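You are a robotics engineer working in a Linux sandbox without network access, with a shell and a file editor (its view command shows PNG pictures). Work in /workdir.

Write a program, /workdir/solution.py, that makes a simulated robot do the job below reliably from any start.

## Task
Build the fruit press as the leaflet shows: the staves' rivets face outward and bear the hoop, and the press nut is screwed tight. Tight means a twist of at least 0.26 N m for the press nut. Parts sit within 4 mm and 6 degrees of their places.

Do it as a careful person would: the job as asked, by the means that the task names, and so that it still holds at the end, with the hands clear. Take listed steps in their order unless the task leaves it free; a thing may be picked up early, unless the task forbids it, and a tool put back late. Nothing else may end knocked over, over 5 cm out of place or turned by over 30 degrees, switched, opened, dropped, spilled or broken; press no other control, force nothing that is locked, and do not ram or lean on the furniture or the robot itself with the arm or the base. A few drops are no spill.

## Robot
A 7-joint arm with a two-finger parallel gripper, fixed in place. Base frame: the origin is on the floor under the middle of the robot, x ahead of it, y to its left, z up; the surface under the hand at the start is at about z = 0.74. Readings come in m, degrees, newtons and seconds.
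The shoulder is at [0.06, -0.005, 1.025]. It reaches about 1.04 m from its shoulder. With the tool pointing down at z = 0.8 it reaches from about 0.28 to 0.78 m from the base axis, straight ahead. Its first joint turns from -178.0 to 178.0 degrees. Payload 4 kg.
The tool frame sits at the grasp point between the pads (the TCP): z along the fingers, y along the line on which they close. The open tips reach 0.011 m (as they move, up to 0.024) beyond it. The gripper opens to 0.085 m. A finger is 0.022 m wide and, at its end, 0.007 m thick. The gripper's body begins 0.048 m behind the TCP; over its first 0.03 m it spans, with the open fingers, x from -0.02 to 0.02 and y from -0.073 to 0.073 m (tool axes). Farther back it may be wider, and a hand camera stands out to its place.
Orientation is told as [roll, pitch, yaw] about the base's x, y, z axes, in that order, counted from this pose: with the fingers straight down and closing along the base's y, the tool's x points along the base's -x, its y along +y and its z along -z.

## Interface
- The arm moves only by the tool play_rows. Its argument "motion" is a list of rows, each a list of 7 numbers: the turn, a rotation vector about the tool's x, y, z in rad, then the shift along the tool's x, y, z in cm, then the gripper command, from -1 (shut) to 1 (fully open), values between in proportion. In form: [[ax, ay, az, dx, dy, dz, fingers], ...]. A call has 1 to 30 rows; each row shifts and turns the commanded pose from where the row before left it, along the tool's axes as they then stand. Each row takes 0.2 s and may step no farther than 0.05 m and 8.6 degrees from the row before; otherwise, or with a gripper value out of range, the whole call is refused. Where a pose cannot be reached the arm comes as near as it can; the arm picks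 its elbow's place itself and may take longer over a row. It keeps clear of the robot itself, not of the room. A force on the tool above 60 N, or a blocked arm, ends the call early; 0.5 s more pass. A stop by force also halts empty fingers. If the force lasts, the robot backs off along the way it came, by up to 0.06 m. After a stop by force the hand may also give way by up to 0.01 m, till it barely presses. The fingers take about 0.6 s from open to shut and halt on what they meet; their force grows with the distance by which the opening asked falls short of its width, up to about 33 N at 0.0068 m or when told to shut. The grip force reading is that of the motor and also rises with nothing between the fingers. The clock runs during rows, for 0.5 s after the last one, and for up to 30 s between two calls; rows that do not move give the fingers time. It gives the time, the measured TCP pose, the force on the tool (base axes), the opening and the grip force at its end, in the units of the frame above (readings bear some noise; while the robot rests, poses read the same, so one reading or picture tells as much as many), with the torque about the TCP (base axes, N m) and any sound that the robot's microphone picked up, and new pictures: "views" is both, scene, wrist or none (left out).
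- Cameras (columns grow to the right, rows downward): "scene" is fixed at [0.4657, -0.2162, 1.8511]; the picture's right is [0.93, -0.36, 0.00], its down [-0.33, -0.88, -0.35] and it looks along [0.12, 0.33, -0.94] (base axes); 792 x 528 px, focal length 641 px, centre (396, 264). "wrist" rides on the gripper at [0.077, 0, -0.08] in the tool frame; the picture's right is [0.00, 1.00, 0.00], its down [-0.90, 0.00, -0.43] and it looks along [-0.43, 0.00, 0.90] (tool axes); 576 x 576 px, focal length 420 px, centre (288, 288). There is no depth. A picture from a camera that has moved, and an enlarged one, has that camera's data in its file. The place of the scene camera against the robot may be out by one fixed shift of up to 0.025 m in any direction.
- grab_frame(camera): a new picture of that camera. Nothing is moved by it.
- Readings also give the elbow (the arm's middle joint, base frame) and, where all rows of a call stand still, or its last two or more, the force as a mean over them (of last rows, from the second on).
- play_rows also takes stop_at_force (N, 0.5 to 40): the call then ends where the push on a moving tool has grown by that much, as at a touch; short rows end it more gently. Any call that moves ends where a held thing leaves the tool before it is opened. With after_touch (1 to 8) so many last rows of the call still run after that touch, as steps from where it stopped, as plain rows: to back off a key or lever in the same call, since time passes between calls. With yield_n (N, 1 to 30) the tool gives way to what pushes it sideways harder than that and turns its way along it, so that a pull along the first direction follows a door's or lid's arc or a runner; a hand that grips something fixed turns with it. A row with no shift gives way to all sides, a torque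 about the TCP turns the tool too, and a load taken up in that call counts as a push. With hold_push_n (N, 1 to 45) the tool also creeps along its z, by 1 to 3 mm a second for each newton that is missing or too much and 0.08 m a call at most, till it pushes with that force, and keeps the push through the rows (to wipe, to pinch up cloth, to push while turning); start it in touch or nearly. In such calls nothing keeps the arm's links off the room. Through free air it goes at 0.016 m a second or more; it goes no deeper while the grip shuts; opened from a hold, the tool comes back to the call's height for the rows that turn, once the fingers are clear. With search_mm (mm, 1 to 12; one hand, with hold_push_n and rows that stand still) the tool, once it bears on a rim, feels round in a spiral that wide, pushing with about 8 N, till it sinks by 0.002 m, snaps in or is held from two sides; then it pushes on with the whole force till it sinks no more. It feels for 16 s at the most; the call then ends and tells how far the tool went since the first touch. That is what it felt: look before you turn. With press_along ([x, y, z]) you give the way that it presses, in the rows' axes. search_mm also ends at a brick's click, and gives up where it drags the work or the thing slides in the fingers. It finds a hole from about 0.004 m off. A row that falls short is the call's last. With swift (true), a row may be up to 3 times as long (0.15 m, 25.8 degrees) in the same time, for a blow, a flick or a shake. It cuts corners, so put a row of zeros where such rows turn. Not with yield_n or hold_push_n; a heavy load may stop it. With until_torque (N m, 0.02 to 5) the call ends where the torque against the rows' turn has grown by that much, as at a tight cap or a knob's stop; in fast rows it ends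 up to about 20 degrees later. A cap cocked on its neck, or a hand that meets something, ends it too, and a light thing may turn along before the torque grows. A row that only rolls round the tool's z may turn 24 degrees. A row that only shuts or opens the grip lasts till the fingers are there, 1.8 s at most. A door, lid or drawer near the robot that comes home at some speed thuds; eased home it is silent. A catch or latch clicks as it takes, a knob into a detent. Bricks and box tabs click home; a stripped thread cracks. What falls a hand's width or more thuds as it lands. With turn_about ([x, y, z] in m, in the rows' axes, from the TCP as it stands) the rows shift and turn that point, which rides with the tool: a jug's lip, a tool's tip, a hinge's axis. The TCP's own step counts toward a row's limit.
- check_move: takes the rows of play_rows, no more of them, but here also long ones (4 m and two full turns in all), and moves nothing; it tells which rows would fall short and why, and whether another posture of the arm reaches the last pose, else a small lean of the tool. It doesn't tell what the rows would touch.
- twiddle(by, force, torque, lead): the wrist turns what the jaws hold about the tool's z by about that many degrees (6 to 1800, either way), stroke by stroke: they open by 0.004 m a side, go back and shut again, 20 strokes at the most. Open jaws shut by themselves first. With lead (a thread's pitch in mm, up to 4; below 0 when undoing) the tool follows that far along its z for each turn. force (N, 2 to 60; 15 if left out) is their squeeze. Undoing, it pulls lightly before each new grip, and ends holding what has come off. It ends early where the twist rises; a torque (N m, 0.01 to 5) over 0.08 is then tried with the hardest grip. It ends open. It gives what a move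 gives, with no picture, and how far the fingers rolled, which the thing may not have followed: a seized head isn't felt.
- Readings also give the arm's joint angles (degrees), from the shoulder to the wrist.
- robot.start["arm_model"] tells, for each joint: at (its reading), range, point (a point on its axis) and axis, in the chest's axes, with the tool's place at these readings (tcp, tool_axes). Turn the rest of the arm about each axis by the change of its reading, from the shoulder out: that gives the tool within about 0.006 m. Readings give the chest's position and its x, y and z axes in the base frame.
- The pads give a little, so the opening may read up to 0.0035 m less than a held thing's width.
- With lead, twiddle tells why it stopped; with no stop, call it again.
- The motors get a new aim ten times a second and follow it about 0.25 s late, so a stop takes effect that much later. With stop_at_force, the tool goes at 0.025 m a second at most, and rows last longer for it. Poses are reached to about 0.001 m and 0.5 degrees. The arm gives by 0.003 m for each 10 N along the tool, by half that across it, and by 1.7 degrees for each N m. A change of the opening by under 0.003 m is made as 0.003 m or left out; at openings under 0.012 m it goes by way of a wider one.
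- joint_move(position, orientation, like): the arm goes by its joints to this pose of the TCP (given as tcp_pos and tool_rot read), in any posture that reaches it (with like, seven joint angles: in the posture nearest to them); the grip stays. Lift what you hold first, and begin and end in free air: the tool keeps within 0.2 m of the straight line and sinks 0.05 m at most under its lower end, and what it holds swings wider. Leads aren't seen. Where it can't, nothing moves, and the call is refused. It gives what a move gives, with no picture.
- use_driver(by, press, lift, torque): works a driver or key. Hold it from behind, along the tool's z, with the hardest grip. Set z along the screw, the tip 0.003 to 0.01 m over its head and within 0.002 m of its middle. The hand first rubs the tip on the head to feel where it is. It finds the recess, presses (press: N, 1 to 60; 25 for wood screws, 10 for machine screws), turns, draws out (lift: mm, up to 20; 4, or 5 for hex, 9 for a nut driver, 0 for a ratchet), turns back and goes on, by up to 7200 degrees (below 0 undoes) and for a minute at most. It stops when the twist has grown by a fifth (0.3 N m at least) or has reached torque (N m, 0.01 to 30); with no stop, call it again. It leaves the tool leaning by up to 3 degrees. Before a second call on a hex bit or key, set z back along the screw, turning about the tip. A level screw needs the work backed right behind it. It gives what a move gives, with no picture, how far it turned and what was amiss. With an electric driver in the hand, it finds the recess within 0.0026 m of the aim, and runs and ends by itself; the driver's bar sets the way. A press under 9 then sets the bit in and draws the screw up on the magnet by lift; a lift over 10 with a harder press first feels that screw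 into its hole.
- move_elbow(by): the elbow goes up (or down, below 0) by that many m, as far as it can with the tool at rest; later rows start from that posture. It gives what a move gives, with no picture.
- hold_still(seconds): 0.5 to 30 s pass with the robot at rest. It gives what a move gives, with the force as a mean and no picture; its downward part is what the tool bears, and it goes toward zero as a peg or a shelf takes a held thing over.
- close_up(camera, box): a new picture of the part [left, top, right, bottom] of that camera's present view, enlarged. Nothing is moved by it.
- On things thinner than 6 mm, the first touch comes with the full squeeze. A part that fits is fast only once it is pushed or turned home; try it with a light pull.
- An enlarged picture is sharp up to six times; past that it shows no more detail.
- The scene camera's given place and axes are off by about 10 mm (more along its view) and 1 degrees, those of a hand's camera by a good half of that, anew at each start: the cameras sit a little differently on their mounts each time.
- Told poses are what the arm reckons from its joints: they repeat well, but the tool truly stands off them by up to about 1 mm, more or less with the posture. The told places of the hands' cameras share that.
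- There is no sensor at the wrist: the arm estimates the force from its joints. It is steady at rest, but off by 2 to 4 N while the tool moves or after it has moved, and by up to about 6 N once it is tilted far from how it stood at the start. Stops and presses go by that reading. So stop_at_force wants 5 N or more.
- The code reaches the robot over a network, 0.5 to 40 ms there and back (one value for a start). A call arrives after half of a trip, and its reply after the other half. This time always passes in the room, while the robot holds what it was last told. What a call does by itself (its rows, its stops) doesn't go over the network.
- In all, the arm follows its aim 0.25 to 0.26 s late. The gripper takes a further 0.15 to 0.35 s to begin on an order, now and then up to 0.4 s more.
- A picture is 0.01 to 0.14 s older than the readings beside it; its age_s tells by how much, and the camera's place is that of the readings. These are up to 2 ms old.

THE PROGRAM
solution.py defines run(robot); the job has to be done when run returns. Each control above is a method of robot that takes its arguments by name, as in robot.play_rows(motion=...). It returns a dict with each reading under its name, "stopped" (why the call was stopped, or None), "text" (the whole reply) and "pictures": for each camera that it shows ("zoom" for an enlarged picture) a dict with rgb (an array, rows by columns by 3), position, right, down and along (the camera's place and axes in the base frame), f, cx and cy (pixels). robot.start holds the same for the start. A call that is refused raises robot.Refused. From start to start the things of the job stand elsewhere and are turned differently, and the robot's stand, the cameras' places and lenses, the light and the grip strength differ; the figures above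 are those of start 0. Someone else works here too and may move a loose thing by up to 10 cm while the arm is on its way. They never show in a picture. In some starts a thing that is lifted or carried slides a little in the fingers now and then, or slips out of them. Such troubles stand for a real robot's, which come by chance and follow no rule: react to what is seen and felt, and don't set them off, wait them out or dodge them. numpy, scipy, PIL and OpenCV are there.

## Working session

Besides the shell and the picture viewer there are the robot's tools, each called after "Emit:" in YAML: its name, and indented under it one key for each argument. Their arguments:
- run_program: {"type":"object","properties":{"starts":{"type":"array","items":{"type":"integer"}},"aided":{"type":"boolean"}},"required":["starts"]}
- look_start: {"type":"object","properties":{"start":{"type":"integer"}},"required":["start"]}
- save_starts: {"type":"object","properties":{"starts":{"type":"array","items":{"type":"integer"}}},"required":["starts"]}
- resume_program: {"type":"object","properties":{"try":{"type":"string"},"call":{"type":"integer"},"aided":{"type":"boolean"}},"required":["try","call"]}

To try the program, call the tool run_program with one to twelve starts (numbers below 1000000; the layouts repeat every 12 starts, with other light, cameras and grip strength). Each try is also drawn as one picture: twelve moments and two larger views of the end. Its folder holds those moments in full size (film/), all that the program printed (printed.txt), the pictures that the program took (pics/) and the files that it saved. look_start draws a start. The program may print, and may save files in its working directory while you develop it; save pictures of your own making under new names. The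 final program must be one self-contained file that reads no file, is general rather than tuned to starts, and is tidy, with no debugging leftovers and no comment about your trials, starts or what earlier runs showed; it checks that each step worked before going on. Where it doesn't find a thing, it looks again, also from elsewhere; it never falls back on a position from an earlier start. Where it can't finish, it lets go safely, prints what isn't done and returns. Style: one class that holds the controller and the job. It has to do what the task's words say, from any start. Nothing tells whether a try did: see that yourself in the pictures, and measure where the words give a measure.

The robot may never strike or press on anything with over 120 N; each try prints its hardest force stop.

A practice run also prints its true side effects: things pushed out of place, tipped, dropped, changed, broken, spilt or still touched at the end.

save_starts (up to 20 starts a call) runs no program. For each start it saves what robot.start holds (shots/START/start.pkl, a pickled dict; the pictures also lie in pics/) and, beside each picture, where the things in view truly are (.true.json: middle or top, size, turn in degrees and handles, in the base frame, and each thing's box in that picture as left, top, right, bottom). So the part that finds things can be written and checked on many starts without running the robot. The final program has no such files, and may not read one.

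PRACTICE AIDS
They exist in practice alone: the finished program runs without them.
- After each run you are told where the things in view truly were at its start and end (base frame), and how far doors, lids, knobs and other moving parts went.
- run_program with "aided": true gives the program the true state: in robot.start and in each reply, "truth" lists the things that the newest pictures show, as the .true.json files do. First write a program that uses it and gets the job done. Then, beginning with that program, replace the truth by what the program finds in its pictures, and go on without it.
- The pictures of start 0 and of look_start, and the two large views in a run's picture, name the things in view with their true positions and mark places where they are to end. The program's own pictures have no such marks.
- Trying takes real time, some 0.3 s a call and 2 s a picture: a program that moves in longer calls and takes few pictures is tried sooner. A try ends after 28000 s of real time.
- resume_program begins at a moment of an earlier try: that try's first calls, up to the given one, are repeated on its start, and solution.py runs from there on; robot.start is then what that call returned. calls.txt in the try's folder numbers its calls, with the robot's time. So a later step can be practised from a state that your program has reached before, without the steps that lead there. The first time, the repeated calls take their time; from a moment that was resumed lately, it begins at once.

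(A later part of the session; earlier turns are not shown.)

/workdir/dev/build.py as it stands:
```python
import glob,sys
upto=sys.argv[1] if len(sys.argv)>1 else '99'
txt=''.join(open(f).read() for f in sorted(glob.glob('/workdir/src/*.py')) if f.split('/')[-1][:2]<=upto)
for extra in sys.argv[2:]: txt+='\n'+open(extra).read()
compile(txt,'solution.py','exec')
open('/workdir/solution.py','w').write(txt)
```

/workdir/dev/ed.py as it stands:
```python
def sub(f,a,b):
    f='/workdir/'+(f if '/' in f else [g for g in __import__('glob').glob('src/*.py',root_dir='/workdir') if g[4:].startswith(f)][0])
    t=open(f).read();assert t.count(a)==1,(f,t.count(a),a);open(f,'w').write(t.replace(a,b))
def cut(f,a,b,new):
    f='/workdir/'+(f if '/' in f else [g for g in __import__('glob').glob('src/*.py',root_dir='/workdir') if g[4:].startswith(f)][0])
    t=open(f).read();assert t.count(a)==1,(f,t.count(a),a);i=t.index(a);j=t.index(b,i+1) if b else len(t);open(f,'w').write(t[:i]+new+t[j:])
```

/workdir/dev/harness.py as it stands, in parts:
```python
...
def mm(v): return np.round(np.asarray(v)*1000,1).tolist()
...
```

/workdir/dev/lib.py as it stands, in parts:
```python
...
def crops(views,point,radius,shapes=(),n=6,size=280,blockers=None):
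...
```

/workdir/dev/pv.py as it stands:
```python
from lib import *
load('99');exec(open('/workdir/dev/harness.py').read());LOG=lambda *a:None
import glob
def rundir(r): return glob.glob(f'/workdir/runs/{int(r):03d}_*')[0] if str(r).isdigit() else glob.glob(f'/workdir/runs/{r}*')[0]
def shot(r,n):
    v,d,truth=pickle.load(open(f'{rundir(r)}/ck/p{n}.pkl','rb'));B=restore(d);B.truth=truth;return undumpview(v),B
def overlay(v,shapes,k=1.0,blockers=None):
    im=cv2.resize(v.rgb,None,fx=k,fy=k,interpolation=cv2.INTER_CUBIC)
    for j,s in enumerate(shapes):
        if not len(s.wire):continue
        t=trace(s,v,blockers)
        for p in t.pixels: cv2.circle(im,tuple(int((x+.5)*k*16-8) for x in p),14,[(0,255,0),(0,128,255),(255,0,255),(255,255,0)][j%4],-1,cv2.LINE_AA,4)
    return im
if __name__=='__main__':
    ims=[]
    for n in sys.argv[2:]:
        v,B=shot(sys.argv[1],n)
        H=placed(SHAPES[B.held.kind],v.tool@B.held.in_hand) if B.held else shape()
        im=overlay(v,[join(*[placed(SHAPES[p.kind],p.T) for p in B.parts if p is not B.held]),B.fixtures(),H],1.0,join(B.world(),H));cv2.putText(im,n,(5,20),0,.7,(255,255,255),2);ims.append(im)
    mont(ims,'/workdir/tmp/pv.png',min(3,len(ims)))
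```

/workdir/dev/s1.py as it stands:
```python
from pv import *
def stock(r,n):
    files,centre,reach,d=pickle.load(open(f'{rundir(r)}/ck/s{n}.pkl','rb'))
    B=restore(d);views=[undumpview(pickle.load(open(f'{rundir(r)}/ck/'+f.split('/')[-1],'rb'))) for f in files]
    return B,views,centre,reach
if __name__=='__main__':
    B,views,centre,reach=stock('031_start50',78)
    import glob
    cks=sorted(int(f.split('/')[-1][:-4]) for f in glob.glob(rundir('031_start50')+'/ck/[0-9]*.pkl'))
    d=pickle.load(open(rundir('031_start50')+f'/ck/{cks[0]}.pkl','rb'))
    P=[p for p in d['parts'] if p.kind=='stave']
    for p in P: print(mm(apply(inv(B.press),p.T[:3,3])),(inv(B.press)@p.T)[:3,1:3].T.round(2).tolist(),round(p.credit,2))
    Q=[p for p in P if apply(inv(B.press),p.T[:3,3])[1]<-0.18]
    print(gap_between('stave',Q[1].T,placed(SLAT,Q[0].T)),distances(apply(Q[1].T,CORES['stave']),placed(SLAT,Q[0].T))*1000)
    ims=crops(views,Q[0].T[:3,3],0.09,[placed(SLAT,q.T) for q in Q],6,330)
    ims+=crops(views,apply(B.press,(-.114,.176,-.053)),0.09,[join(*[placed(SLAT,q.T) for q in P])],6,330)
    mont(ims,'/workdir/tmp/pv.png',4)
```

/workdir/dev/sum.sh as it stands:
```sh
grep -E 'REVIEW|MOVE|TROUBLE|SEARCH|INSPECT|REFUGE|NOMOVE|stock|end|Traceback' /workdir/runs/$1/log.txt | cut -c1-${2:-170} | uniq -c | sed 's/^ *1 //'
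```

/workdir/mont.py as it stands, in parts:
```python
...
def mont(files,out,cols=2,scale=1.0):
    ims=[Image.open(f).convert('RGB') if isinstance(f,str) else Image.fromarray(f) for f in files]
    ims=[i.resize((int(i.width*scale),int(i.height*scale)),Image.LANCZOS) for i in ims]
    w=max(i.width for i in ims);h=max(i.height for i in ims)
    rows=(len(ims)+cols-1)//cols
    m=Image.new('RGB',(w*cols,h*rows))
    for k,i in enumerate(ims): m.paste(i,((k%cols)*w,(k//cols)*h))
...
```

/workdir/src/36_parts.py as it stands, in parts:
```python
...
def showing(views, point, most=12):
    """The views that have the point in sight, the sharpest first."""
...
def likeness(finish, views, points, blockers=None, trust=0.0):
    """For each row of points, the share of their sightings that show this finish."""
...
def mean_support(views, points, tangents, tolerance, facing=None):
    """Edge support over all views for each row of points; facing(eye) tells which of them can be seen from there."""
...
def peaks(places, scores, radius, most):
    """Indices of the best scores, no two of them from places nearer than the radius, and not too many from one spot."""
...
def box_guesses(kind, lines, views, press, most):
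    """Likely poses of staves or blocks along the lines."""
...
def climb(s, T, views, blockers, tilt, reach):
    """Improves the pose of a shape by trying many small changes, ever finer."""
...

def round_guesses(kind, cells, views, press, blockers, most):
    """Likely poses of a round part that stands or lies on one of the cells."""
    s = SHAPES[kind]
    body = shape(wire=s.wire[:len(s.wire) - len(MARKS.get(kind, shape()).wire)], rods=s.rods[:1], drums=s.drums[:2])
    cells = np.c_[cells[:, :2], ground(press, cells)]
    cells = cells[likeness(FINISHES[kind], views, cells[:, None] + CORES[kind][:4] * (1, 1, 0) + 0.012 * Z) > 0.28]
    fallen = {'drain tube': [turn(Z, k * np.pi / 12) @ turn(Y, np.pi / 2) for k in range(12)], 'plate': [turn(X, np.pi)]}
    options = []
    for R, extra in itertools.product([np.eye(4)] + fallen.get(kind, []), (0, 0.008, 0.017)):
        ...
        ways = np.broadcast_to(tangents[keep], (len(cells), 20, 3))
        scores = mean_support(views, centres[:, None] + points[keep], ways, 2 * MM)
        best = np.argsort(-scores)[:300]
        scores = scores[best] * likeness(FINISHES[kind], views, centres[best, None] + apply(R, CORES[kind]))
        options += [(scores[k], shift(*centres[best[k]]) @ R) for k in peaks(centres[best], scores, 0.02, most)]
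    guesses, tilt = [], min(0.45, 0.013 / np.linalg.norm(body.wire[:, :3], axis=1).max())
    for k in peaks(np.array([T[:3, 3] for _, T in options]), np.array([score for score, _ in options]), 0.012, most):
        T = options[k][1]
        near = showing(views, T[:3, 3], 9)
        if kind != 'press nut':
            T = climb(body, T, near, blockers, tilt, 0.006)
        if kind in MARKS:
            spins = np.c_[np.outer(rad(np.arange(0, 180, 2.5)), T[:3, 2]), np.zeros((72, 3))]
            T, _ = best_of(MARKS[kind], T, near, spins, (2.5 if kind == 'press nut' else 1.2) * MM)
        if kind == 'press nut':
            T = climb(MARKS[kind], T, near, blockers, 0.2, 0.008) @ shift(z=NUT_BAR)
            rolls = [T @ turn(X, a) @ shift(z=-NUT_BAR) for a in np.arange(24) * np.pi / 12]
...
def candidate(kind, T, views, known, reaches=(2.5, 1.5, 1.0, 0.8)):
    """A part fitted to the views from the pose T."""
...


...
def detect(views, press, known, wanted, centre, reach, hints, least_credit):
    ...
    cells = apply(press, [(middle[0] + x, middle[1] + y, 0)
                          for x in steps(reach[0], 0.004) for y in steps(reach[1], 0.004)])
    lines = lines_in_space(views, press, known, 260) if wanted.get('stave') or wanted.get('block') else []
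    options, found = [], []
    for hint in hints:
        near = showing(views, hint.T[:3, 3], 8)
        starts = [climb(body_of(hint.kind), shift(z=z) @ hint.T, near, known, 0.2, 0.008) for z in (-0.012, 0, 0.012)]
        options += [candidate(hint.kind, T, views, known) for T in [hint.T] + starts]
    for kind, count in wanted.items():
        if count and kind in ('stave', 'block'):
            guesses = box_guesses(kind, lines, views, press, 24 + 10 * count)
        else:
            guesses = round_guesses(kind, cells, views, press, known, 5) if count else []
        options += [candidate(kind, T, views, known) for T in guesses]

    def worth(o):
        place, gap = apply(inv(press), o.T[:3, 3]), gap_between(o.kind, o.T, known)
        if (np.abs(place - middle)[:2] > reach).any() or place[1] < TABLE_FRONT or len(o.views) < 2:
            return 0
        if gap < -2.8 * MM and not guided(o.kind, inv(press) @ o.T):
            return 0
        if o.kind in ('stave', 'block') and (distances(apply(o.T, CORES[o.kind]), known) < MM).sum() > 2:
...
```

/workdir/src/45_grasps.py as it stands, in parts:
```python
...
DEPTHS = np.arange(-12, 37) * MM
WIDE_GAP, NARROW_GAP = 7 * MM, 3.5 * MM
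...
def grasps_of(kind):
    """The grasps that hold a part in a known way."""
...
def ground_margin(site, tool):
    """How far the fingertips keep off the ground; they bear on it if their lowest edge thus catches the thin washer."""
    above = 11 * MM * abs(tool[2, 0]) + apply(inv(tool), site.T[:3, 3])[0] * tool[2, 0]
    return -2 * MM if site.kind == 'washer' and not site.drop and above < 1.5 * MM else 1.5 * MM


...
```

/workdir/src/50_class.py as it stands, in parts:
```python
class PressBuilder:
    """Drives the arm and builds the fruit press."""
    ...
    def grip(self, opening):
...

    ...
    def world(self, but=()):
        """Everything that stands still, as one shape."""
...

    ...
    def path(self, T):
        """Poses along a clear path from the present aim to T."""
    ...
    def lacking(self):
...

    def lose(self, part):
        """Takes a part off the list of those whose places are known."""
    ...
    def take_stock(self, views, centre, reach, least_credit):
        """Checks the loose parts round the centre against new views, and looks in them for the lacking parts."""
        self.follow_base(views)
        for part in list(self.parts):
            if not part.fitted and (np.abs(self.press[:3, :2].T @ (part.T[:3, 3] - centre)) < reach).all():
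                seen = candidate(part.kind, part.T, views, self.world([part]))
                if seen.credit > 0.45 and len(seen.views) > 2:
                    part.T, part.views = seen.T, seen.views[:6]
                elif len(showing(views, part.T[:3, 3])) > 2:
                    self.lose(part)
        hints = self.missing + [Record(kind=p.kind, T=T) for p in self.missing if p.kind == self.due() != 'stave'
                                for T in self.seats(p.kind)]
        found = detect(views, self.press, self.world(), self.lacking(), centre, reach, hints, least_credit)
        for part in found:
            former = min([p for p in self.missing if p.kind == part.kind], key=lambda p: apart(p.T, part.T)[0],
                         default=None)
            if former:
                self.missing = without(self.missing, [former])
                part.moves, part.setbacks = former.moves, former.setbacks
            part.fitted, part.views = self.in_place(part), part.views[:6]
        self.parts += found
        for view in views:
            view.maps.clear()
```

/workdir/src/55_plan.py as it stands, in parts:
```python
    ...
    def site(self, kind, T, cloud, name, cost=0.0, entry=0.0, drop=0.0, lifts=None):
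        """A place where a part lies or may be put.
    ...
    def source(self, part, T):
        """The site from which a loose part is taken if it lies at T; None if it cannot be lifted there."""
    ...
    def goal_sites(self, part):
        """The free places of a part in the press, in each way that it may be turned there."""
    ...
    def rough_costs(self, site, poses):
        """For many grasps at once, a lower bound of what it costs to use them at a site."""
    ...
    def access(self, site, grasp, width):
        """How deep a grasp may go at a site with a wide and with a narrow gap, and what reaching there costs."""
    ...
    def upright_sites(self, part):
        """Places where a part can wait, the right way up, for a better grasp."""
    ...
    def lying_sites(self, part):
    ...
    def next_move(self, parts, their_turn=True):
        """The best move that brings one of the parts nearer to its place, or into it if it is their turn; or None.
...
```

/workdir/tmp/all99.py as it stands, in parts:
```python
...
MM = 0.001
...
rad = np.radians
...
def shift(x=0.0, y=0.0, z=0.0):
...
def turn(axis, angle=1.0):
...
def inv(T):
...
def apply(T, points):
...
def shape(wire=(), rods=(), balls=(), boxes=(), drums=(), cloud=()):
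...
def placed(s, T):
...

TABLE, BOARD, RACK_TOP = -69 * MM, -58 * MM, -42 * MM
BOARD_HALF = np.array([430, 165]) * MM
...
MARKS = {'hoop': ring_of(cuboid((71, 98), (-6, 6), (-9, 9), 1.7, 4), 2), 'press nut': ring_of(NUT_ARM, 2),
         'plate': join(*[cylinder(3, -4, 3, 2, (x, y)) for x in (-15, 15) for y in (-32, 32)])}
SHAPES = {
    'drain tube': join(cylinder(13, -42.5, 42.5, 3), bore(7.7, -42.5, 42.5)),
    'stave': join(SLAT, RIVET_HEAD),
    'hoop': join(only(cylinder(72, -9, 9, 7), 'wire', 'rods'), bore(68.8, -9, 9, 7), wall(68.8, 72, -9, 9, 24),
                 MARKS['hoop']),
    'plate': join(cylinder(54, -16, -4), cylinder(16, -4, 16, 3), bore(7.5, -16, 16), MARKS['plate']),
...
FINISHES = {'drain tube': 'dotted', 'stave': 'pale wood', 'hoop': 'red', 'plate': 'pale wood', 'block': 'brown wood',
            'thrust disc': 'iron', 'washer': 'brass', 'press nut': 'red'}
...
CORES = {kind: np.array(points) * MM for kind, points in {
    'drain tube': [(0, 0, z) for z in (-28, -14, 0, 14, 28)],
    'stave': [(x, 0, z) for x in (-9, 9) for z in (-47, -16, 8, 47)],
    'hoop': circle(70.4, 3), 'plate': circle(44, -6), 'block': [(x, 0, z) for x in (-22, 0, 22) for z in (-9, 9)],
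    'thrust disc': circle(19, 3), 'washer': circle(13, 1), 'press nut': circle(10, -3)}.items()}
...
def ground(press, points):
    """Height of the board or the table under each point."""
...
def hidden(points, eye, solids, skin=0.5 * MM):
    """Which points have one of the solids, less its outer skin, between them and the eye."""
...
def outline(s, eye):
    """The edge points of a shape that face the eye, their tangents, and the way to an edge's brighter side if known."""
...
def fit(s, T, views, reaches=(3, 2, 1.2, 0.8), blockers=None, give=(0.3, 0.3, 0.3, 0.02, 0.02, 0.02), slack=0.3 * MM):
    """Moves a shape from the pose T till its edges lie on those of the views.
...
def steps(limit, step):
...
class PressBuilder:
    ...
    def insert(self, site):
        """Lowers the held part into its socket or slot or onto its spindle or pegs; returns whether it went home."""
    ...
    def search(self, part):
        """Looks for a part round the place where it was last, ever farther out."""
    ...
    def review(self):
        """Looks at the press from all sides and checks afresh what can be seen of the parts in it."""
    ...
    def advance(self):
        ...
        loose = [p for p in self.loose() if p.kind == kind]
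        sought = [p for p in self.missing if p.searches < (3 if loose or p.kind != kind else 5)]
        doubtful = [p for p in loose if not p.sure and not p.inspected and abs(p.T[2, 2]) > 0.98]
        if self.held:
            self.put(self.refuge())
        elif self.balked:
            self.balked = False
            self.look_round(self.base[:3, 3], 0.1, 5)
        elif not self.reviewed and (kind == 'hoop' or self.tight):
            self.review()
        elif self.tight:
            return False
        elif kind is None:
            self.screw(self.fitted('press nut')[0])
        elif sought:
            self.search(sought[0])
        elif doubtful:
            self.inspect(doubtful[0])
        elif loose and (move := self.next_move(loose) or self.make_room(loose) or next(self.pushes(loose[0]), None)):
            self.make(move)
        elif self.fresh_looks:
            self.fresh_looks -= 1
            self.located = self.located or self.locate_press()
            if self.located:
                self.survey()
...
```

```bash
cd /workdir && python3 - <<'E'
import sys
sys.path.insert(0,'/workdir/dev')
from ed import *
sub('45',"return -2 * MM if site.kind","return -2.6 * MM if site.kind")
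sub('60',"""            self.lose(part)
            self.grip(part.width + 2 * NARROW_GAP)
""","""            self.lose(part)
            self.reviewed = False
            self.grip(part.width + 2 * NARROW_GAP)
""")
sub('70',"""        elif not self.reviewed and (kind == 'hoop' or self.tight):
            self.review()
""","""        elif sought and not self.tight:
            self.search(sought[0])
        elif not self.reviewed and (self.tight or kind not in ('drain tube', 'stave', None)):
            self.review()
""")
sub('70',"""        elif sought:
            self.search(sought[0])
""","")
E
sh dev/sum.sh 036_start78 150 | tail -22; grep -n "def support" -A22 src/32_search.py; grep -n "def rate" -A25 src/32_search.py
```

```text
INSPECT [ 0. -5. -5.  0.] [-159.9, 95.6, -3.0]
MOVE stave>press firm c1.7 w9 g7 l15/15 sure True to [-58.5, -19.0, 33.0] from [-159.7, 94.8, -3.0]
REVIEW [('st', 0.69, 1, 4.6, 0.9, 1.6), ('st', 0.67, 1, 7.8, 0.4, 0.5), ('st', 0.63, 1, 7.6, 0.3, 0.9), ('st', 0.69, 1, 5.1, 0.7, 1.3), ('dr', 0.81, 1
MOVE hoop>press firm c2.4 w12 g7 l15/15 sure True to [0.0, 0.0, 70.5] from [234.8, 78.0, -47.6]
TROUBLE chaos drop hoop [105.5, 102.1, 433.2]
TROUBLE 1101 RuntimeError('the hoop has slipped out of the fingers')
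SEARCH hoop 0 [63.8, 78.5, 439.1]
  stock s1119 6 views; new [] lacking {'hoop': 1}
SEARCH hoop 1 [63.8, 78.5, 439.1]
  stock s1146 9 views; new [] lacking {'hoop': 1}
SEARCH hoop 2 [63.8, 78.5, 439.1]
  stock s1215 22 views; new [] lacking {'hoop': 1}
SEARCH hoop 3 [63.8, 78.5, 439.1]
  stock s1282 22 views; new [] lacking {'hoop': 1}
SEARCH hoop 4 [63.8, 78.5, 439.1]
  stock s1349 22 views; new [] lacking {'hoop': 1}
  stock s1416 22 views; new [] lacking {'hoop': 1}
  stock s1484 22 views; new [] lacking {'hoop': 1}
  stock s1551 22 views; new [] lacking {'hoop': 1}
  stock s1618 22 views; new [] lacking {'hoop': 1}
  stock s1687 22 views; new [] lacking {'hoop': 1}
CHECKPOINT 1687 end clock 2358.8 real 2271 cpu 277 rss 565 {'play': 1320, 'hold': 252, 'grab': 232, 'clos': 4}
35:def support(view, points, tangents, tolerance):
36-    """How well an edge of the picture runs through each point along its tangent (0 to 1), and whether it is in view."""
37-    pixels, depth = project(view, points)
38-    along = project(view, points + tangents * 1e-3)[0] - pixels
39-    seen = within(view, pixels) & (sample(hand_mask(view), pixels) > 0)
40-    if not seen.any():
41-        return np.zeros(seen.shape), seen
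42-    field = sample(edge_field(view, tolerance * view.f / np.median(depth[seen][::7])), pixels)
43-    x, y = along[..., 0], along[..., 1]
44-    agree = np.maximum(field[..., 0] * (y * y - x * x) - field[..., 1] * 2 * x * y, 0) / (x * x + y * y + 1e-12)
45-    return seen * agree ** 3 / (dot(field, field) + 1e-6), seen
46-
47-
48-def rate(s, T, views, twists, tolerance, blockers=None, samples=70):
49-    """Edge support of a shape at T nudged by each of the twists."""
50-    here = placed(only(s, 'wire', 'rods', 'balls', 'boxes', 'drums'), T)
51-    turns = Rotation.from_rotvec(twists[:, :3]).as_matrix().transpose(0, 2, 1)
52-    total, count = np.zeros(len(twists)), np.full(len(twists), 10.0)
53-    for view in views:
54-        eye = view.eye[:3, 3]
55-        points, tangents, _ = outline(here, eye)
56-        keep = ~hidden(points, eye, here)
57-        if blockers is not None:
48:def rate(s, T, views, twists, tolerance, blockers=None, samples=70):
49-    """Edge support of a shape at T nudged by each of the twists."""
50-    here = placed(only(s, 'wire', 'rods', 'balls', 'boxes', 'drums'), T)
51-    turns = Rotation.from_rotvec(twists[:, :3]).as_matrix().transpose(0, 2, 1)
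52-    total, count = np.zeros(len(twists)), np.full(len(twists), 10.0)
53-    for view in views:
54-        eye = view.eye[:3, 3]
55-        points, tangents, _ = outline(here, eye)
56-        keep = ~hidden(points, eye, here)
57-        if blockers is not None:
58-            keep[keep] = ~hidden(points[keep], eye, blockers)
59-        keep = np.flatnonzero(keep)[::max(1, keep.sum() // samples)]
60-        if len(keep):
61-            moved = (points[keep] - T[:3, 3]) @ turns + T[:3, 3] + twists[:, None, 3:]
62-            value, seen = support(view, moved, tangents[keep] @ turns, tolerance)
63-            total, count = total + value.sum(1), count + seen.sum(1)
64-    return total / count
65-
66-
67-def twist_grid(rx=(0,), ry=(0,), rz=(0,), x=(0,), y=(0,), z=(0,)):
68-    return np.stack(np.meshgrid(rx, ry, rz, x, y, z), -1).reshape(-1, 6).astype(float)
69-
70-
71-def best_of(s, T, views, twists, tolerance, blockers=None):
72-    batches = (twists[i:i + 4000] for i in range(0, len(twists), 4000))
73-    scores = np.concatenate([rate(s, T, views, batch, tolerance, blockers) for batch in batches])
```

```bash
cd /workdir/dev && cat > s8.py <<'E'
from s1 import *
def lean(kind,cells,views,press,blockers,most=5):
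    s=SHAPES[kind]
    body = shape(wire=s.wire[:len(s.wire) - len(MARKS.get(kind, shape()).wire)], rods=s.rods[:1], drums=s.drums[:2])
    cells = np.c_[cells[:, :2], ground(press, cells)]
    options=[]
    for tilt,k in itertools.product(rad([20,35,50,65,80]),range(18)):
        R=turn(Z,k*np.pi/9)@turn(Y,tilt)
        here = placed(body, R)
        points, tangents, _ = outline(here, 9.0 * Z)
        keep = np.flatnonzero(~hidden(points, 9.0 * Z, here))
        keep = keep[np.linspace(0, len(keep) - 1, 20).astype(int)]
        centres = cells - apply(R, body.wire[:,:3])[:, 2].min() * Z
        alike=likeness(FINISHES[kind], views, centres[:, None] + apply(R, CORES[kind]))
        best=np.argsort(-alike)[:400];centres=centres[best];alike=alike[best]
        ways = np.broadcast_to(tangents[keep], (len(centres), 20, 3))
        scores = mean_support(views, centres[:, None] + points[keep], ways, 2 * MM)*alike
        options += [(scores[k], shift(*centres[k]) @ R,alike[k]) for k in peaks(centres, scores, 0.02, most)]
    return body,options
r,n=sys.argv[1].split(':');kind=sys.argv[2];p=np.array(eval(sys.argv[3]))
B,views,centre,reach=stock(r,n);known=B.world()
middle=apply(inv(B.press),centre)
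cells=apply(B.press,[(middle[0]+x,middle[1]+y,0) for x in steps(reach[0],.004) for y in steps(reach[1],.004)])
t=time.time();body,O=lean(kind,cells,views,B.press,known);print(time.time()-t,len(cells),mm(apply(inv(B.press),p)))
O.sort(key=lambda o:-o[0])
near=[(i,round(o[0],3),round(o[2],2),mm(o[1][:3,3]-p),o[1][:3,2].round(2).tolist()) for i,o in enumerate(O) if np.linalg.norm(o[1][:3,3]-p)<.02][:4]
for x in near: print(x)
for s,T,a in O[:8]:
    near=showing(views,T[:3,3],9)
    T2=climb(body,T,near,known,.2,.008)
    T3,f=fit(body,T2,near,blockers=known)
    print(round(s,3),round(a,2),mm(T[:3,3]-p),mm(T3[:3,3]-p),T3[:3,2].round(2),round(f,2))
E
python3 s8.py 036_start78:1146 hoop 0.412,-0.494,0.81; python3 s8.py 036_start78:1119 hoop 0.412,-0.494,0.81
```

```text
9.192607164382935 12321 [48.1, 110.8, 1.1]
(0, np.float64(0.19), np.float64(0.76), [-5.7, 0.4, 1.8], [0.13, -0.75, 0.64])
(1, np.float64(0.19), np.float64(0.78), [-0.0, 0.4, 1.8], [0.38, -0.66, 0.64])
(2, np.float64(0.17), np.float64(0.56), [-2.9, 8.9, -10.5], [0.1, -0.56, 0.82])
(3, np.float64(0.14), np.float64(0.65), [-2.9, 8.9, -10.5], [0.29, -0.5, 0.82])
0.19 0.76 [-5.7, 0.4, 1.8] [-0.4, -0.3, -0.8] [ 0.22 -0.69  0.69] 0.59
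0.19 0.78 [-0.0, 0.4, 1.8] [-0.4, -0.3, -0.9] [ 0.22 -0.69  0.69] 0.59
0.17 0.56 [-2.9, 8.9, -10.5] [-0.4, -0.3, -0.9] [ 0.22 -0.69  0.69] 0.6
0.14 0.65 [-2.9, 8.9, -10.5] [-0.4, -0.3, -0.8] [ 0.23 -0.69  0.69] 0.6
0.124 0.62 [-8.5, 8.9, -10.5] [-0.4, -0.3, -0.8] [ 0.22 -0.69  0.69] 0.6
0.119 0.55 [-36.9, 105.0, -26.0] [-44.9, 113.6, -32.2] [-0.05  0.    1.  ] 0.34
0.117 0.7 [-25.5, 88.0, -26.0] [-16.5, 98.1, -44.2] [-0.13  0.16  0.98] 0.46
0.114 0.6 [-45.3, 73.9, -26.0] [-49.5, 78.3, -35.9] [0.09 0.29 0.95] 0.32
3.3304193019866943 5041 [48.1, 110.8, 1.1]
(0, np.float64(0.228), np.float64(0.81), [-0.0, 0.4, 1.8], [0.38, -0.66, 0.64])
(1, np.float64(0.226), np.float64(0.85), [-0.0, 0.4, 1.8], [0.13, -0.75, 0.64])
(2, np.float64(0.22), np.float64(0.65), [-2.9, 8.9, -10.5], [0.1, -0.56, 0.82])
(3, np.float64(0.188), np.float64(0.69), [-2.9, 8.9, -10.5], [0.29, -0.5, 0.82])
0.228 0.81 [-0.0, 0.4, 1.8] [-0.4, -0.2, -0.9] [ 0.23 -0.69  0.69] 0.65
0.226 0.85 [-0.0, 0.4, 1.8] [-0.4, -0.2, -0.9] [ 0.23 -0.69  0.69] 0.65
0.22 0.65 [-2.9, 8.9, -10.5] [-0.4, -0.2, -0.8] [ 0.23 -0.69  0.69] 0.65
0.188 0.69 [-2.9, 8.9, -10.5] [-0.4, -0.2, -0.8] [ 0.23 -0.69  0.69] 0.65
0.167 0.54 [-19.8, -8.1, 1.8] [-0.4, -0.2, -0.8] [ 0.23 -0.69  0.69] 0.64
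0.148 0.57 [-45.3, 90.9, -26.0] [-46.6, 98.6, -19.6] [-0.23 -0.11  0.97] 0.35
0.144 0.59 [-36.9, 99.4, -26.0] [-42.4, 112.5, -32.7] [0.03 0.29 0.96] 0.4
0.144 0.57 [-48.2, 93.7, -26.0] [-49.5, 96.7, -17.4] [ 0.11 -0.11  0.99] 0.34
```

```bash
cd /workdir && python3 - <<'E'
import sys
sys.path.insert(0,'/workdir/dev')
from ed import *
cut('36','def round_guesses','        near = showing(views, T[:3, 3], 9)','''def level_poses(kind, cells, views, press):
    """The attitudes of a round part on level ground, each with the places of its middle where the colour is right."""
    cells = np.c_[cells[:, :2], ground(press, cells)]
    cells = cells[likeness(FINISHES[kind], views, cells[:, None] + CORES[kind][:4] * (1, 1, 0) + 0.012 * Z) > 0.28]
    rolled = [turn(Z, k * np.pi / 12) @ turn(Y, np.pi / 2) for k in range(12)]
    fallen = {'drain tube': rolled, 'plate': [turn(X, np.pi)]}.get(kind, [])
    for R, extra in itertools.product([np.eye(4)] + fallen, (0, 0.008, 0.017)):
        yield R, cells + (extra - apply(R, SHAPES[kind].cloud)[:, 2].min()) * Z


def leaning_poses(kind, cells, views, press):
    """The same for a part that has fallen against something, with its foot on the ground or in the pan."""
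    in_pan = np.linalg.norm(cells[:, :2] - press[:2, 3], axis=1) < 97 * MM
    cells = np.c_[cells[:, :2], np.where(in_pan, press[2, 3] + PAN_FLOOR, ground(press, cells))]
    for tilt, k in itertools.product(rad(np.arange(20, 170 if kind == 'plate' else 90, 15)), range(18)):
        R = turn(Z, k * np.pi / 9) @ turn(Y, tilt)
        points = apply(R, SHAPES[kind].wire[:, :3])
        centres = cells - points[np.argmin(points[:, 2])]
        alike = likeness(FINISHES[kind], views, centres[:, None] + apply(R, CORES[kind]))
        yield R, centres[np.argsort(-alike)[:400]]


def round_guesses(kind, poses, views, blockers, most=5):
    """The likeliest poses of a round part, from among attitudes that each come with places of its middle."""
    s, options = SHAPES[kind], []
    body = shape(wire=s.wire[:len(s.wire) - len(MARKS.get(kind, shape()).wire)], rods=s.rods[:1], drums=s.drums[:2])
    for R, centres in poses:
        here = placed(body, R)
        points, tangents, _ = outline(here, 9.0 * Z)
        keep = np.flatnonzero(~hidden(points, 9.0 * Z, here))
        keep = keep[np.linspace(0, len(keep) - 1, 20).astype(int)]
        ways = np.broadcast_to(tangents[keep], (len(centres), 20, 3))
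        scores = mean_support(views, centres[:, None] + points[keep], ways, 2 * MM)
        best = np.argsort(-scores)[:300]
        scores = scores[best] * likeness(FINISHES[kind], views, centres[best, None] + apply(R, CORES[kind]))
        options += [(scores[k], shift(*centres[best[k]]) @ R) for k in peaks(centres[best], scores, 0.02, most)]
    guesses, tilt = [], min(0.45, 0.013 / np.linalg.norm(body.wire[:, :3], axis=1).max())
    for k in peaks(np.array([T[:3, 3] for _, T in options]), np.array([score for score, _ in options]), 0.012, most):
        T = options[k][1]
''')
cut('36',"    for kind, count in wanted.items():","        options += [candidate(kind, T, views, known) for T in guesses]","""    for kind in filter(wanted.get, wanted):
        if kind in ('stave', 'block'):
            guesses = box_guesses(kind, lines, views, press, 24 + 10 * wanted[kind])
        else:
            guesses = round_guesses(kind, level_poses(kind, cells, views, press), views, known)
            if any(hint.kind == kind for hint in hints):
                guesses += round_guesses(kind, leaning_poses(kind, cells, views, press), views, known)
""")
sub('25',"TABLE, BOARD, RACK_TOP = -69 * MM, -58 * MM, -42 * MM","TABLE, BOARD, RACK_TOP, PAN_FLOOR = -69 * MM, -58 * MM, -42 * MM, -22 * MM")
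E
cat > dev/s9.py <<'E'
from s1 import *
# s9.py run:n ... : offline stock, then plan for what was found
for a in sys.argv[1:]:
    r,n=a.split(':');B,views,centre,reach=stock(r,n);old=list(B.parts)
    t=time.time();PressBuilder.take_stock(B,views,centre,reach,0.48)
    new=[p for p in B.parts if not any(p is q for q in old)]
    print(a,round(time.time()-t),'s',[(p.kind,round(float(p.credit),2),mm(apply(inv(B.press),p.T[:3,3])),(inv(B.press)@p.T)[:3,2].round(2).tolist(),p.fitted) for p in new],{k:v for k,v in B.lacking().items() if v},flush=True)
    new=[p for p in new if not p.fitted]
    if new:
        t=time.time();m=PressBuilder.next_move(B,new);print('  ',round(time.time()-t),m and (m.way,m.way!='push' and (m.target.name,round(m.cost,1),m.width)),B.source(new[0],new[0].T) is not None)
E
cd dev; python3 s9.py 036_start78:1119 033_start70:1336 033_start72:1171 036_start73:1765 036_start73:1887 036_start73:1798
```

```text
036_start78:1119 7 s [('hoop', 0.65, [48.5, 110.6, 0.3], [0.33, 0.65, 0.68], False)] {}Traceback (most recent call last):
  File "/workdir/dev/s9.py", line 10, in <module>
    t=time.time();m=PressBuilder.next_move(B,new);print('  ',round(time.time()-t),m and (m.way,m.way!='push' and (m.target.name,round(m.cost,1),m.width)),B.source(new[0],new[0].T) is not None)
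                    ~~~~~~~~~~~~~~~~~~~~~~^^^^^^^
  File "/workdir/tmp/all99.py", line 2176, in next_move
    return next(filter(None, (resort(part) for resort in resorts for part in parts)), None)
  File "/workdir/tmp/all99.py", line 2176, in <genexpr>
    return next(filter(None, (resort(part) for resort in resorts for part in parts)), None)
                              ~~~~~~^^^^^^
  File "/workdir/tmp/all99.py", line 2174, in <lambda>
    resorts = (self.turnover, lambda p: self.rough_move(p, NARROW_GRASP if p.kind == 'stave' else FULL_OPENING),
                                        ~~~~~~~~~~~~~~~^^^^^^^^^^^^^^^^^^^^^^^^^^^^^^^^^^^^^^^^^^^^^^^^^^^^^^^^
  File "/workdir/tmp/all99.py", line 2144, in rough_move
    move = source and self.transfer(source, spots, 12.0, onward, rough_grasps(part.kind, part.T, widest))
                      ~~~~~~~~~~~~~^^^^^^^^^^^^^^^^^^^^^^^^^^^^^^^^^^^^^^^^^^^^^^^^^^^^^^^^^^^^^^^^^^^^^^
  File "/workdir/tmp/all99.py", line 2032, in transfer
    bounds = np.array([taking + self.rough_costs(t, grasps.poses) for t in targets]).reshape(-1, len(least))
ValueError: cannot reshape array of size 0 into shape (0)
```

```bash
cd /workdir && python3 - <<'E'
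import sys
sys.path.insert(0,'/workdir/dev')
from ed import *
sub('55',"""        bounds = np.array([taking + self.rough_costs(t, grasps.poses) for t in targets]).reshape(-1, len(least))
""","""        bounds = np.reshape([taking + self.rough_costs(t, grasps.poses) for t in targets], (len(targets), len(least)))
""")
E
cd dev; python3 - <<'E'
from s1 import *
B,views,centre,reach=stock('036_start78',1119)
PressBuilder.take_stock(B,views,centre,reach,0.48)
p=[p for p in B.parts if p.kind=='hoop'][0]
src=B.source(p,p.T);print(np.round(src.lifts,3),(inv(B.press)@p.T).round(2))
g=grasps_of('hoop');rc=B.rough_costs(src,g.poses)
ok=[]
for i in np.flatnonzero(rc<np.inf):
    a=B.access(src,g.poses[i],g.widths[i])
    holds=np.where(DEPTHS<=a[1],g.costs[i],np.inf).min()
    if holds<np.inf: ok.append((round(holds+rc[i]+a[2],1),g.widths[i],round(holds,1),round(a[2],1),i))
print(len(g.poses),(rc<np.inf).sum(),sorted(ok)[:10],g.costs.min(1)[np.array(g.widths)<.005].min(initial=99))
print(len(B.goal_sites(p)),len(B.upright_sites(p)),len(B.lying_sites(p)))
ims=crops(views,p.T[:3,3],0.13,[placed(SHAPES['hoop'],p.T)],4,330)
mont(ims,'/workdir/tmp/pv.png',4)
E
```

```text
[[-0.    -0.012  0.022]
 [-0.    -0.012  0.169]] [[-0.21 -0.92  0.33  0.05]
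 [ 0.76  0.06  0.65  0.11]
 [-0.62  0.38  0.68  0.  ]
 [ 0.    0.    0.    1.  ]]
232 24 [] 1.664657361512409
4 36 0
```

View /workdir/tmp/pv.png

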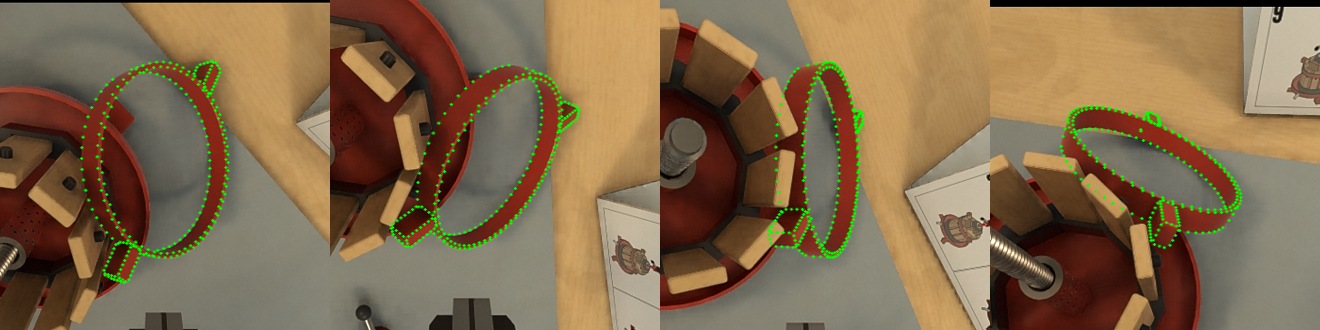

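```bash
cd /workdir/dev; python3 s9.py 036_start78:1119 033_start70:1336 033_start72:1171 036_start73:1765 036_start73:1887 036_start73:1798
```

```text
036_start78:1119 7 s [('hoop', 0.65, [48.5, 110.6, 0.3], [0.33, 0.65, 0.68], False)] {}
   7 ('push', False) True
033_start70:1336 5 s [('washer', 0.5, [81.8, 28.2, -11.0], [-0.52, -0.16, 0.84], False)] {}
   26 None True
033_start72:1171 27 s [('plate', 0.73, [167.2, -68.6, -39.6], [0.01, -0.0, -1.0], False)] {}
   2 ('rough', ('flat', np.float64(2.4), 0.0712)) True
036_start73:1765 7 s [('thrust disc', 0.78, [207.0, -41.2, -52.7], [0.01, 0.01, 1.0], False)] {}
   3 ('firm', ('press', np.float64(1.5), 0.058)) True
036_start73:1887 6 s [('washer', 0.77, [254.7, -4.3, -57.4], [0.01, 0.01, 1.0], False)] {}
   2 ('firm', ('press', np.float64(3.7), 0.036000000000000004)) True
036_start73:1798 7 s [] {'thrust disc': 1}
```

```bash
cd /workdir && awk 'length>120{print FILENAME": "FNR}' src/*.py; cp -r src tmp/src_bak14; cat dev/t2.py; grep -n "round_guesses\|GROUND_MARGINS" dev/harness.py; python3 dev/build.py 99 dev/harness.py dev/t2.py; df -h /workdir | tail -1
```

```text
def run(robot):
    B=begin(robot);B.build();B.checkpoint('end')
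/dev/vda        252G   25G   57G  31% /
```

Emit:
run_program:
  starts: [79,80,81,82,84,85]

```text
start 79: the program ran to its end; ended at 1835 s after 1281 calls; force stops 0; side effects: none; picture: runs/039_start79/film.png
truly, at the start (base frame, m): press stave middle [0.475, 0.503, 0.758], turned -120.0 degrees; press stave middle [0.288, 0.438, 0.757], turned -53.0 degrees; press stave middle [0.256, 0.766, 0.795], turned 59.0 degrees; press stave middle [0.325, 0.63, 0.806], turned -23.0 degrees; press stave middle [0.13, 0.509, 0.795], turned 116.0 degrees; press stave middle [0.41, 0.591, 0.768], turned 140.0 degrees; press stave middle [0.483, 0.652, 0.754], turned -57.0 degrees; press stave middle [0.209, 0.468, 0.756], turned 82.0 degrees; press stave middle [0.52, 0.603, 0.752], turned 97.0 degrees; pressing block middle [0.156, 0.57, 0.769], turned -144.0 degrees; pressing block middle [0.44, 0.199, 0.766], turned 41.0 degrees; drain tube middle [0.265, 0.555, 0.793], turned 120.0 degrees; press hoop middle [0.745, 0.257, 0.76], turned -45.0 degrees; pressing plate middle [0.559, 0.144, 0.767], turned 136.0 degrees; thrust disc middle [0.638, 0.017, 0.757], turned -67.0 degrees; brass washer middle [0.738, 0.047, 0.76], turned -45.0 degrees
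truly, at the end (base frame, m): press stave middle [0.57, 0.414, 0.842], turned 135.0 degrees; press stave middle [0.534, 0.432, 0.842], turned 171.0 degrees; press stave middle [0.478, 0.322, 0.842], turned -45.0 degrees; press stave middle [0.587, 0.378, 0.842], turned 99.0 degrees; press stave middle [0.466, 0.397, 0.842], turned -117.0 degrees; press stave middle [0.553, 0.31, 0.842], turned 27.0 degrees; press stave middle [0.581, 0.339, 0.842], turned 63.0 degrees; press stave middle [0.459, 0.358, 0.842], turned -81.0 degrees; press stave middle [0.513, 0.304, 0.842], turned -9.0 degrees; press stave middle [0.494, 0.425, 0.842], turned -153.0 degrees; pressing block middle [0.501, 0.344, 0.902], turned -44.0 degrees; pressing block middle [0.546, 0.39, 0.902], turned 136.0 degrees; drain tube middle [0.523, 0.368, 0.829], turned 59.0 degrees; press hoop middle [0.523, 0.369, 0.88], turned -45.0 degrees; pressing plate middle [0.524, 0.367, 0.888], turned 135.0 degrees; thrust disc middle [0.524, 0.368, 0.926], turned 121.0 degrees
Setback: the stave is not where it was
The press is built and its nut is tight.

start 80: the program ran to its end; ended at 1873 s after 1262 calls; force stops 0; side effects: none; picture: runs/039_start80/film.png
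truly, at the start (base frame, m): press stave middle [0.486, 0.576, 0.746], turned 92.0 degrees; press stave middle [0.347, 0.656, 0.795], turned 7.0 degrees; press stave middle [0.197, 0.563, 0.795], turned 75.0 degrees; press stave middle [0.219, 0.3, 0.755], turned -166.0 degrees; press stave middle [0.474, 0.471, 0.757], turned -125.0 degrees; press stave middle [0.133, 0.496, 0.795], turned 101.0 degrees; press stave middle [0.177, 0.514, 0.795], turned -109.0 degrees; press stave middle [0.146, 0.352, 0.795], turned -51.0 degrees; press stave middle [0.534, 0.485, 0.753], turned -147.0 degrees; press stave middle [0.433, 0.613, 0.748], turned 85.0 degrees; pressing block middle [0.254, 0.241, 0.767], turned -79.0 degrees; pressing block middle [0.415, 0.079, 0.765], turned 175.0 degrees; drain tube middle [0.284, 0.633, 0.782], turned 164.0 degrees; press hoop middle [0.745, 0.115, 0.76], turned -45.0 degrees; pressing plate middle [0.601, 0.035, 0.767], turned -45.0 degrees; thrust disc middle [0.826, -0.192, 0.746], turned 51.0 degrees
truly, at the end (base frame, m): press stave middle [0.587, 0.236, 0.842], turned 99.0 degrees; press stave middle [0.513, 0.163, 0.842], turned -9.0 degrees; press stave middle [0.552, 0.169, 0.842], turned 26.0 degrees; press stave middle [0.477, 0.181, 0.842], turned -45.0 degrees; press stave middle [0.581, 0.197, 0.842], turned 63.0 degrees; press stave middle [0.459, 0.217, 0.842], turned -81.0 degrees; press stave middle [0.569, 0.272, 0.842], turned 135.0 degrees; press stave middle [0.533, 0.29, 0.842], turned 171.0 degrees; pressing block middle [0.501, 0.204, 0.902], turned 135.0 degrees; pressing block middle [0.546, 0.25, 0.902], turned -44.0 degrees; press hoop middle [0.523, 0.226, 0.88], turned -45.0 degrees; pressing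 plate middle [0.524, 0.227, 0.888], turned -45.0 degrees; thrust disc middle [0.524, 0.227, 0.926], turned -13.0 degrees; brass washer middle [0.523, 0.227, 0.933], turned 29.0 degrees; press nut middle [0.523, 0.226, 0.95], turned -46.0 degrees; press pan middle [0.517, 0.22, 0.857], turned -45.0 degrees
Setback: the block is not where it was
The press is built and its nut is tight.

start 81: the program ran to its end; ended at 2271 s after 1573 calls; force stops 0; side effects: none; picture: runs/039_start81/film.png
truly, at the start (base frame, m): press stave middle [0.299, 0.459, 0.758], turned -156.0 degrees; press stave middle [0.3, 0.588, 0.757], turned -134.0 degrees; press stave middle [0.177, 0.563, 0.766], turned 112.0 degrees; press stave middle [0.409, 0.406, 0.774], turned -99.0 degrees; press stave middle [0.304, 0.292, 0.757], turned 43.0 degrees; press stave middle [0.229, 0.382, 0.755], turned 134.0 degrees; press stave middle [0.593, 0.434, 0.758], turned -158.0 degrees; press stave middle [0.201, 0.399, 0.752], turned -48.0 degrees; press stave middle [0.318, 0.711, 0.754], turned 64.0 degrees; press stave middle [0.3, 0.47, 0.769], turned 127.0 degrees; pressing block middle [0.16, 0.573, 0.758], turned 58.0 degrees; pressing block middle [0.533, 0.535, 0.766], turned -122.0 degrees; drain tube middle [0.186, 0.532, 0.793], turned -137.0 degrees; press hoop middle [0.745, 0.186, 0.76], turned -45.0 degrees; pressing plate middle [0.601, 0.106, 0.767], turned -45.0 degrees; thrust disc middle [0.614, -0.048, 0.753], turned -36.0 degrees
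truly, at the end (base frame, m): press stave middle [0.57, 0.343, 0.842], turned 135.0 degrees; press stave middle [0.478, 0.251, 0.842], turned -45.0 degrees; press stave middle [0.494, 0.355, 0.842], turned -153.0 degrees; press stave middle [0.553, 0.24, 0.842], turned 27.0 degrees; press stave middle [0.514, 0.233, 0.842], turned -9.0 degrees; press stave middle [0.581, 0.268, 0.842], turned 63.0 degrees; press stave middle [0.534, 0.361, 0.842], turned 171.0 degrees; press stave middle [0.588, 0.307, 0.842], turned 99.0 degrees; press stave middle [0.466, 0.326, 0.842], turned -117.0 degrees; press stave middle [0.46, 0.287, 0.842], turned -81.0 degrees; pressing block middle [0.546, 0.319, 0.902], turned 134.0 degrees; pressing block middle [0.5, 0.275, 0.902], turned 134.0 degrees; drain tube middle [0.524, 0.296, 0.829], turned 55.0 degrees; press hoop middle [0.524, 0.298, 0.88], turned 135.0 degrees; pressing plate middle [0.523, 0.297, 0.888], turned -46.0 degrees; thrust disc middle [0.523, 0.297, 0.926], turned 133.0 degrees
Setback: the stave is not where it was
The press is built and its nut is tight.

start 82: the program ran to its end; ended at 1801 s after 1217 calls; force stops 0; side effects: none; picture: runs/039_start82/film.png
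truly, at the start (base frame, m): press stave middle [0.672, 0.039, 0.757], turned -11.0 degrees; press stave middle [0.727, 0.098, 0.768], turned 62.0 degrees; press stave middle [0.455, 0.051, 0.795], turned 118.0 degrees; press stave middle [0.538, 0.116, 0.757], turned 75.0 degrees; press stave middle [0.59, 0.028, 0.757], turned 54.0 degrees; press stave middle [0.495, 0.051, 0.757], turned 12.0 degrees; press stave middle [0.703, 0.362, 0.795], turned -111.0 degrees; press stave middle [0.542, 0.345, 0.795], turned -54.0 degrees; press stave middle [0.776, 0.123, 0.757], turned -175.0 degrees; press stave middle [0.82, 0.097, 0.795], turned -105.0 degrees; pressing block middle [0.498, 0.195, 0.769], turned -137.0 degrees; pressing block middle [0.662, 0.336, 0.765], turned 100.0 degrees; drain tube middle [0.588, 0.278, 0.793], turned -60.0 degrees; press hoop middle [0.696, -0.38, 0.76], turned 89.0 degrees; pressing plate middle [0.55, -0.3, 0.767], turned -90.0 degrees; thrust disc middle [0.456, -0.442, 0.755], turned 135.0 degrees
truly, at the end (base frame, m): press stave middle [0.65, -0.049, 0.842], turned 162.0 degrees; press stave middle [0.682, -0.148, 0.842], turned 54.0 degrees; press stave middle [0.61, -0.048, 0.842], turned -162.0 degrees; press stave middle [0.578, -0.072, 0.842], turned -126.0 degrees; press stave middle [0.577, -0.148, 0.842], turned -54.0 degrees; press stave middle [0.65, -0.171, 0.842], turned 18.0 degrees; press stave middle [0.695, -0.11, 0.842], turned 90.0 degrees; press stave middle [0.565, -0.11, 0.842], turned -91.0 degrees; press stave middle [0.682, -0.072, 0.842], turned 126.0 degrees; press stave middle [0.61, -0.171, 0.842], turned -18.0 degrees; pressing block middle [0.599, -0.11, 0.902], turned -89.0 degrees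; pressing block middle [0.663, -0.109, 0.902], turned 90.0 degrees; press hoop middle [0.63, -0.109, 0.88], turned 90.0 degrees; pressing plate middle [0.63, -0.109, 0.888], turned -89.0 degrees; thrust disc middle [0.631, -0.11, 0.926], turned -14.0 degrees; brass washer middle [0.63, -0.11, 0.933], turned -65.0 degrees
The press is built and its nut is tight.

start 84: the program ran to its end; ended at 2054 s after 1418 calls; force stops 0; side effects: none; picture: runs/039_start84/film.png
truly, at the start (base frame, m): press stave middle [0.38, 0.145, 0.755], turned 70.0 degrees; press stave middle [0.533, 0.336, 0.769], turned 134.0 degrees; press stave middle [0.453, 0.525, 0.752], turned 63.0 degrees; press stave middle [0.257, 0.338, 0.763], turned 43.0 degrees; press stave middle [0.636, 0.329, 0.757], turned -140.0 degrees; press stave middle [0.472, 0.445, 0.772], turned 147.0 degrees; press stave middle [0.307, 0.501, 0.795], turned -160.0 degrees; press stave middle [0.26, 0.408, 0.756], turned 89.0 degrees; press stave middle [0.287, 0.238, 0.752], turned -101.0 degrees; press stave middle [0.465, 0.468, 0.757], turned 51.0 degrees; pressing block middle [0.352, 0.363, 0.769], turned -37.0 degrees; pressing block middle [0.4, 0.216, 0.769], turned -45.0 degrees; drain tube middle [0.612, 0.409, 0.782], turned 68.0 degrees; press hoop middle [0.815, 0.044, 0.76], turned -45.0 degrees; pressing plate middle [0.659, -0.058, 0.767], turned -59.0 degrees; thrust disc middle [0.868, -0.286, 0.746], turned -64.0 degrees
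truly, at the end (base frame, m): press stave middle [0.623, 0.098, 0.842], turned 27.0 degrees; press stave middle [0.64, 0.201, 0.842], turned 135.0 degrees; press stave middle [0.565, 0.213, 0.842], turned -153.0 degrees; press stave middle [0.604, 0.219, 0.842], turned 171.0 degrees; press stave middle [0.651, 0.126, 0.842], turned 63.0 degrees; press stave middle [0.53, 0.146, 0.842], turned -81.0 degrees; press stave middle [0.537, 0.185, 0.842], turned -117.0 degrees; press stave middle [0.584, 0.092, 0.842], turned -9.0 degrees; press stave middle [0.548, 0.11, 0.842], turned -45.0 degrees; press stave middle [0.658, 0.165, 0.842], turned 99.0 degrees; pressing block middle [0.573, 0.132, 0.902], turned 136.0 degrees; pressing block middle [0.618, 0.179, 0.902], turned -43.0 degrees; drain tube middle [0.594, 0.155, 0.829], turned 52.0 degrees; press hoop middle [0.594, 0.157, 0.88], turned -44.0 degrees; pressing plate middle [0.595, 0.156, 0.888], turned -43.0 degrees; thrust disc middle [0.595, 0.156, 0.926], turned 58.0 degrees
Setback: the stave is not where it was
Setback: the stave is not where it was
Setback: the block is not where it was
The press is built and its nut is tight.

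start 85: the program ran to its end; ended at 2301 s after 1559 calls; force stops 0; side effects: none; picture: runs/039_start85/film.png
truly, at the start (base frame, m): press stave middle [0.422, 0.339, 0.757], turned -120.0 degrees; press stave middle [0.541, 0.492, 0.757], turned 42.0 degrees; press stave middle [0.49, 0.392, 0.757], turned -143.0 degrees; press stave middle [0.337, 0.311, 0.757], turned 169.0 degrees; press stave middle [0.66, 0.408, 0.748], turned 46.0 degrees; press stave middle [0.324, 0.585, 0.795], turned 14.0 degrees; press stave middle [0.465, 0.58, 0.757], turned -153.0 degrees; press stave middle [0.397, 0.633, 0.752], turned 131.0 degrees; press stave middle [0.481, 0.461, 0.774], turned -86.0 degrees; press stave middle [0.401, 0.251, 0.757], turned 142.0 degrees; pressing block middle [0.203, 0.482, 0.764], turned 165.0 degrees; pressing block middle [0.285, 0.322, 0.769], turned -130.0 degrees; drain tube middle [0.245, 0.389, 0.793], turned -60.0 degrees; press hoop middle [0.837, 0.139, 0.76], turned 117.0 degrees; pressing plate middle [0.684, -0.047, 0.767], turned -9.0 degrees; thrust disc middle [0.759, -0.148, 0.757], turned 151.0 degrees
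truly, at the end (base frame, m): press stave middle [0.548, 0.181, 0.842], turned -45.0 degrees; press stave middle [0.605, 0.29, 0.842], turned 171.0 degrees; press stave middle [0.531, 0.217, 0.842], turned -81.0 degrees; press stave middle [0.624, 0.169, 0.842], turned 27.0 degrees; press stave middle [0.565, 0.284, 0.842], turned -153.0 degrees; press stave middle [0.537, 0.256, 0.842], turned -117.0 degrees; press stave middle [0.652, 0.197, 0.842], turned 63.0 degrees; press stave middle [0.64, 0.273, 0.842], turned 135.0 degrees; press stave middle [0.584, 0.162, 0.842], turned -9.0 degrees; press stave middle [0.658, 0.237, 0.842], turned 99.0 degrees; pressing block middle [0.617, 0.249, 0.902], turned 135.0 degrees; pressing block middle [0.571, 0.204, 0.902], turned 134.0 degrees; drain tube middle [0.595, 0.226, 0.829], turned 97.0 degrees; press hoop middle [0.595, 0.226, 0.88], turned 135.0 degrees; pressing plate middle [0.594, 0.227, 0.888], turned 135.0 degrees; thrust disc middle [0.594, 0.227, 0.926], turned -123.0 degrees
Setback: the hoop has slipped out of the fingers
The press is built and its nut is tight.
```

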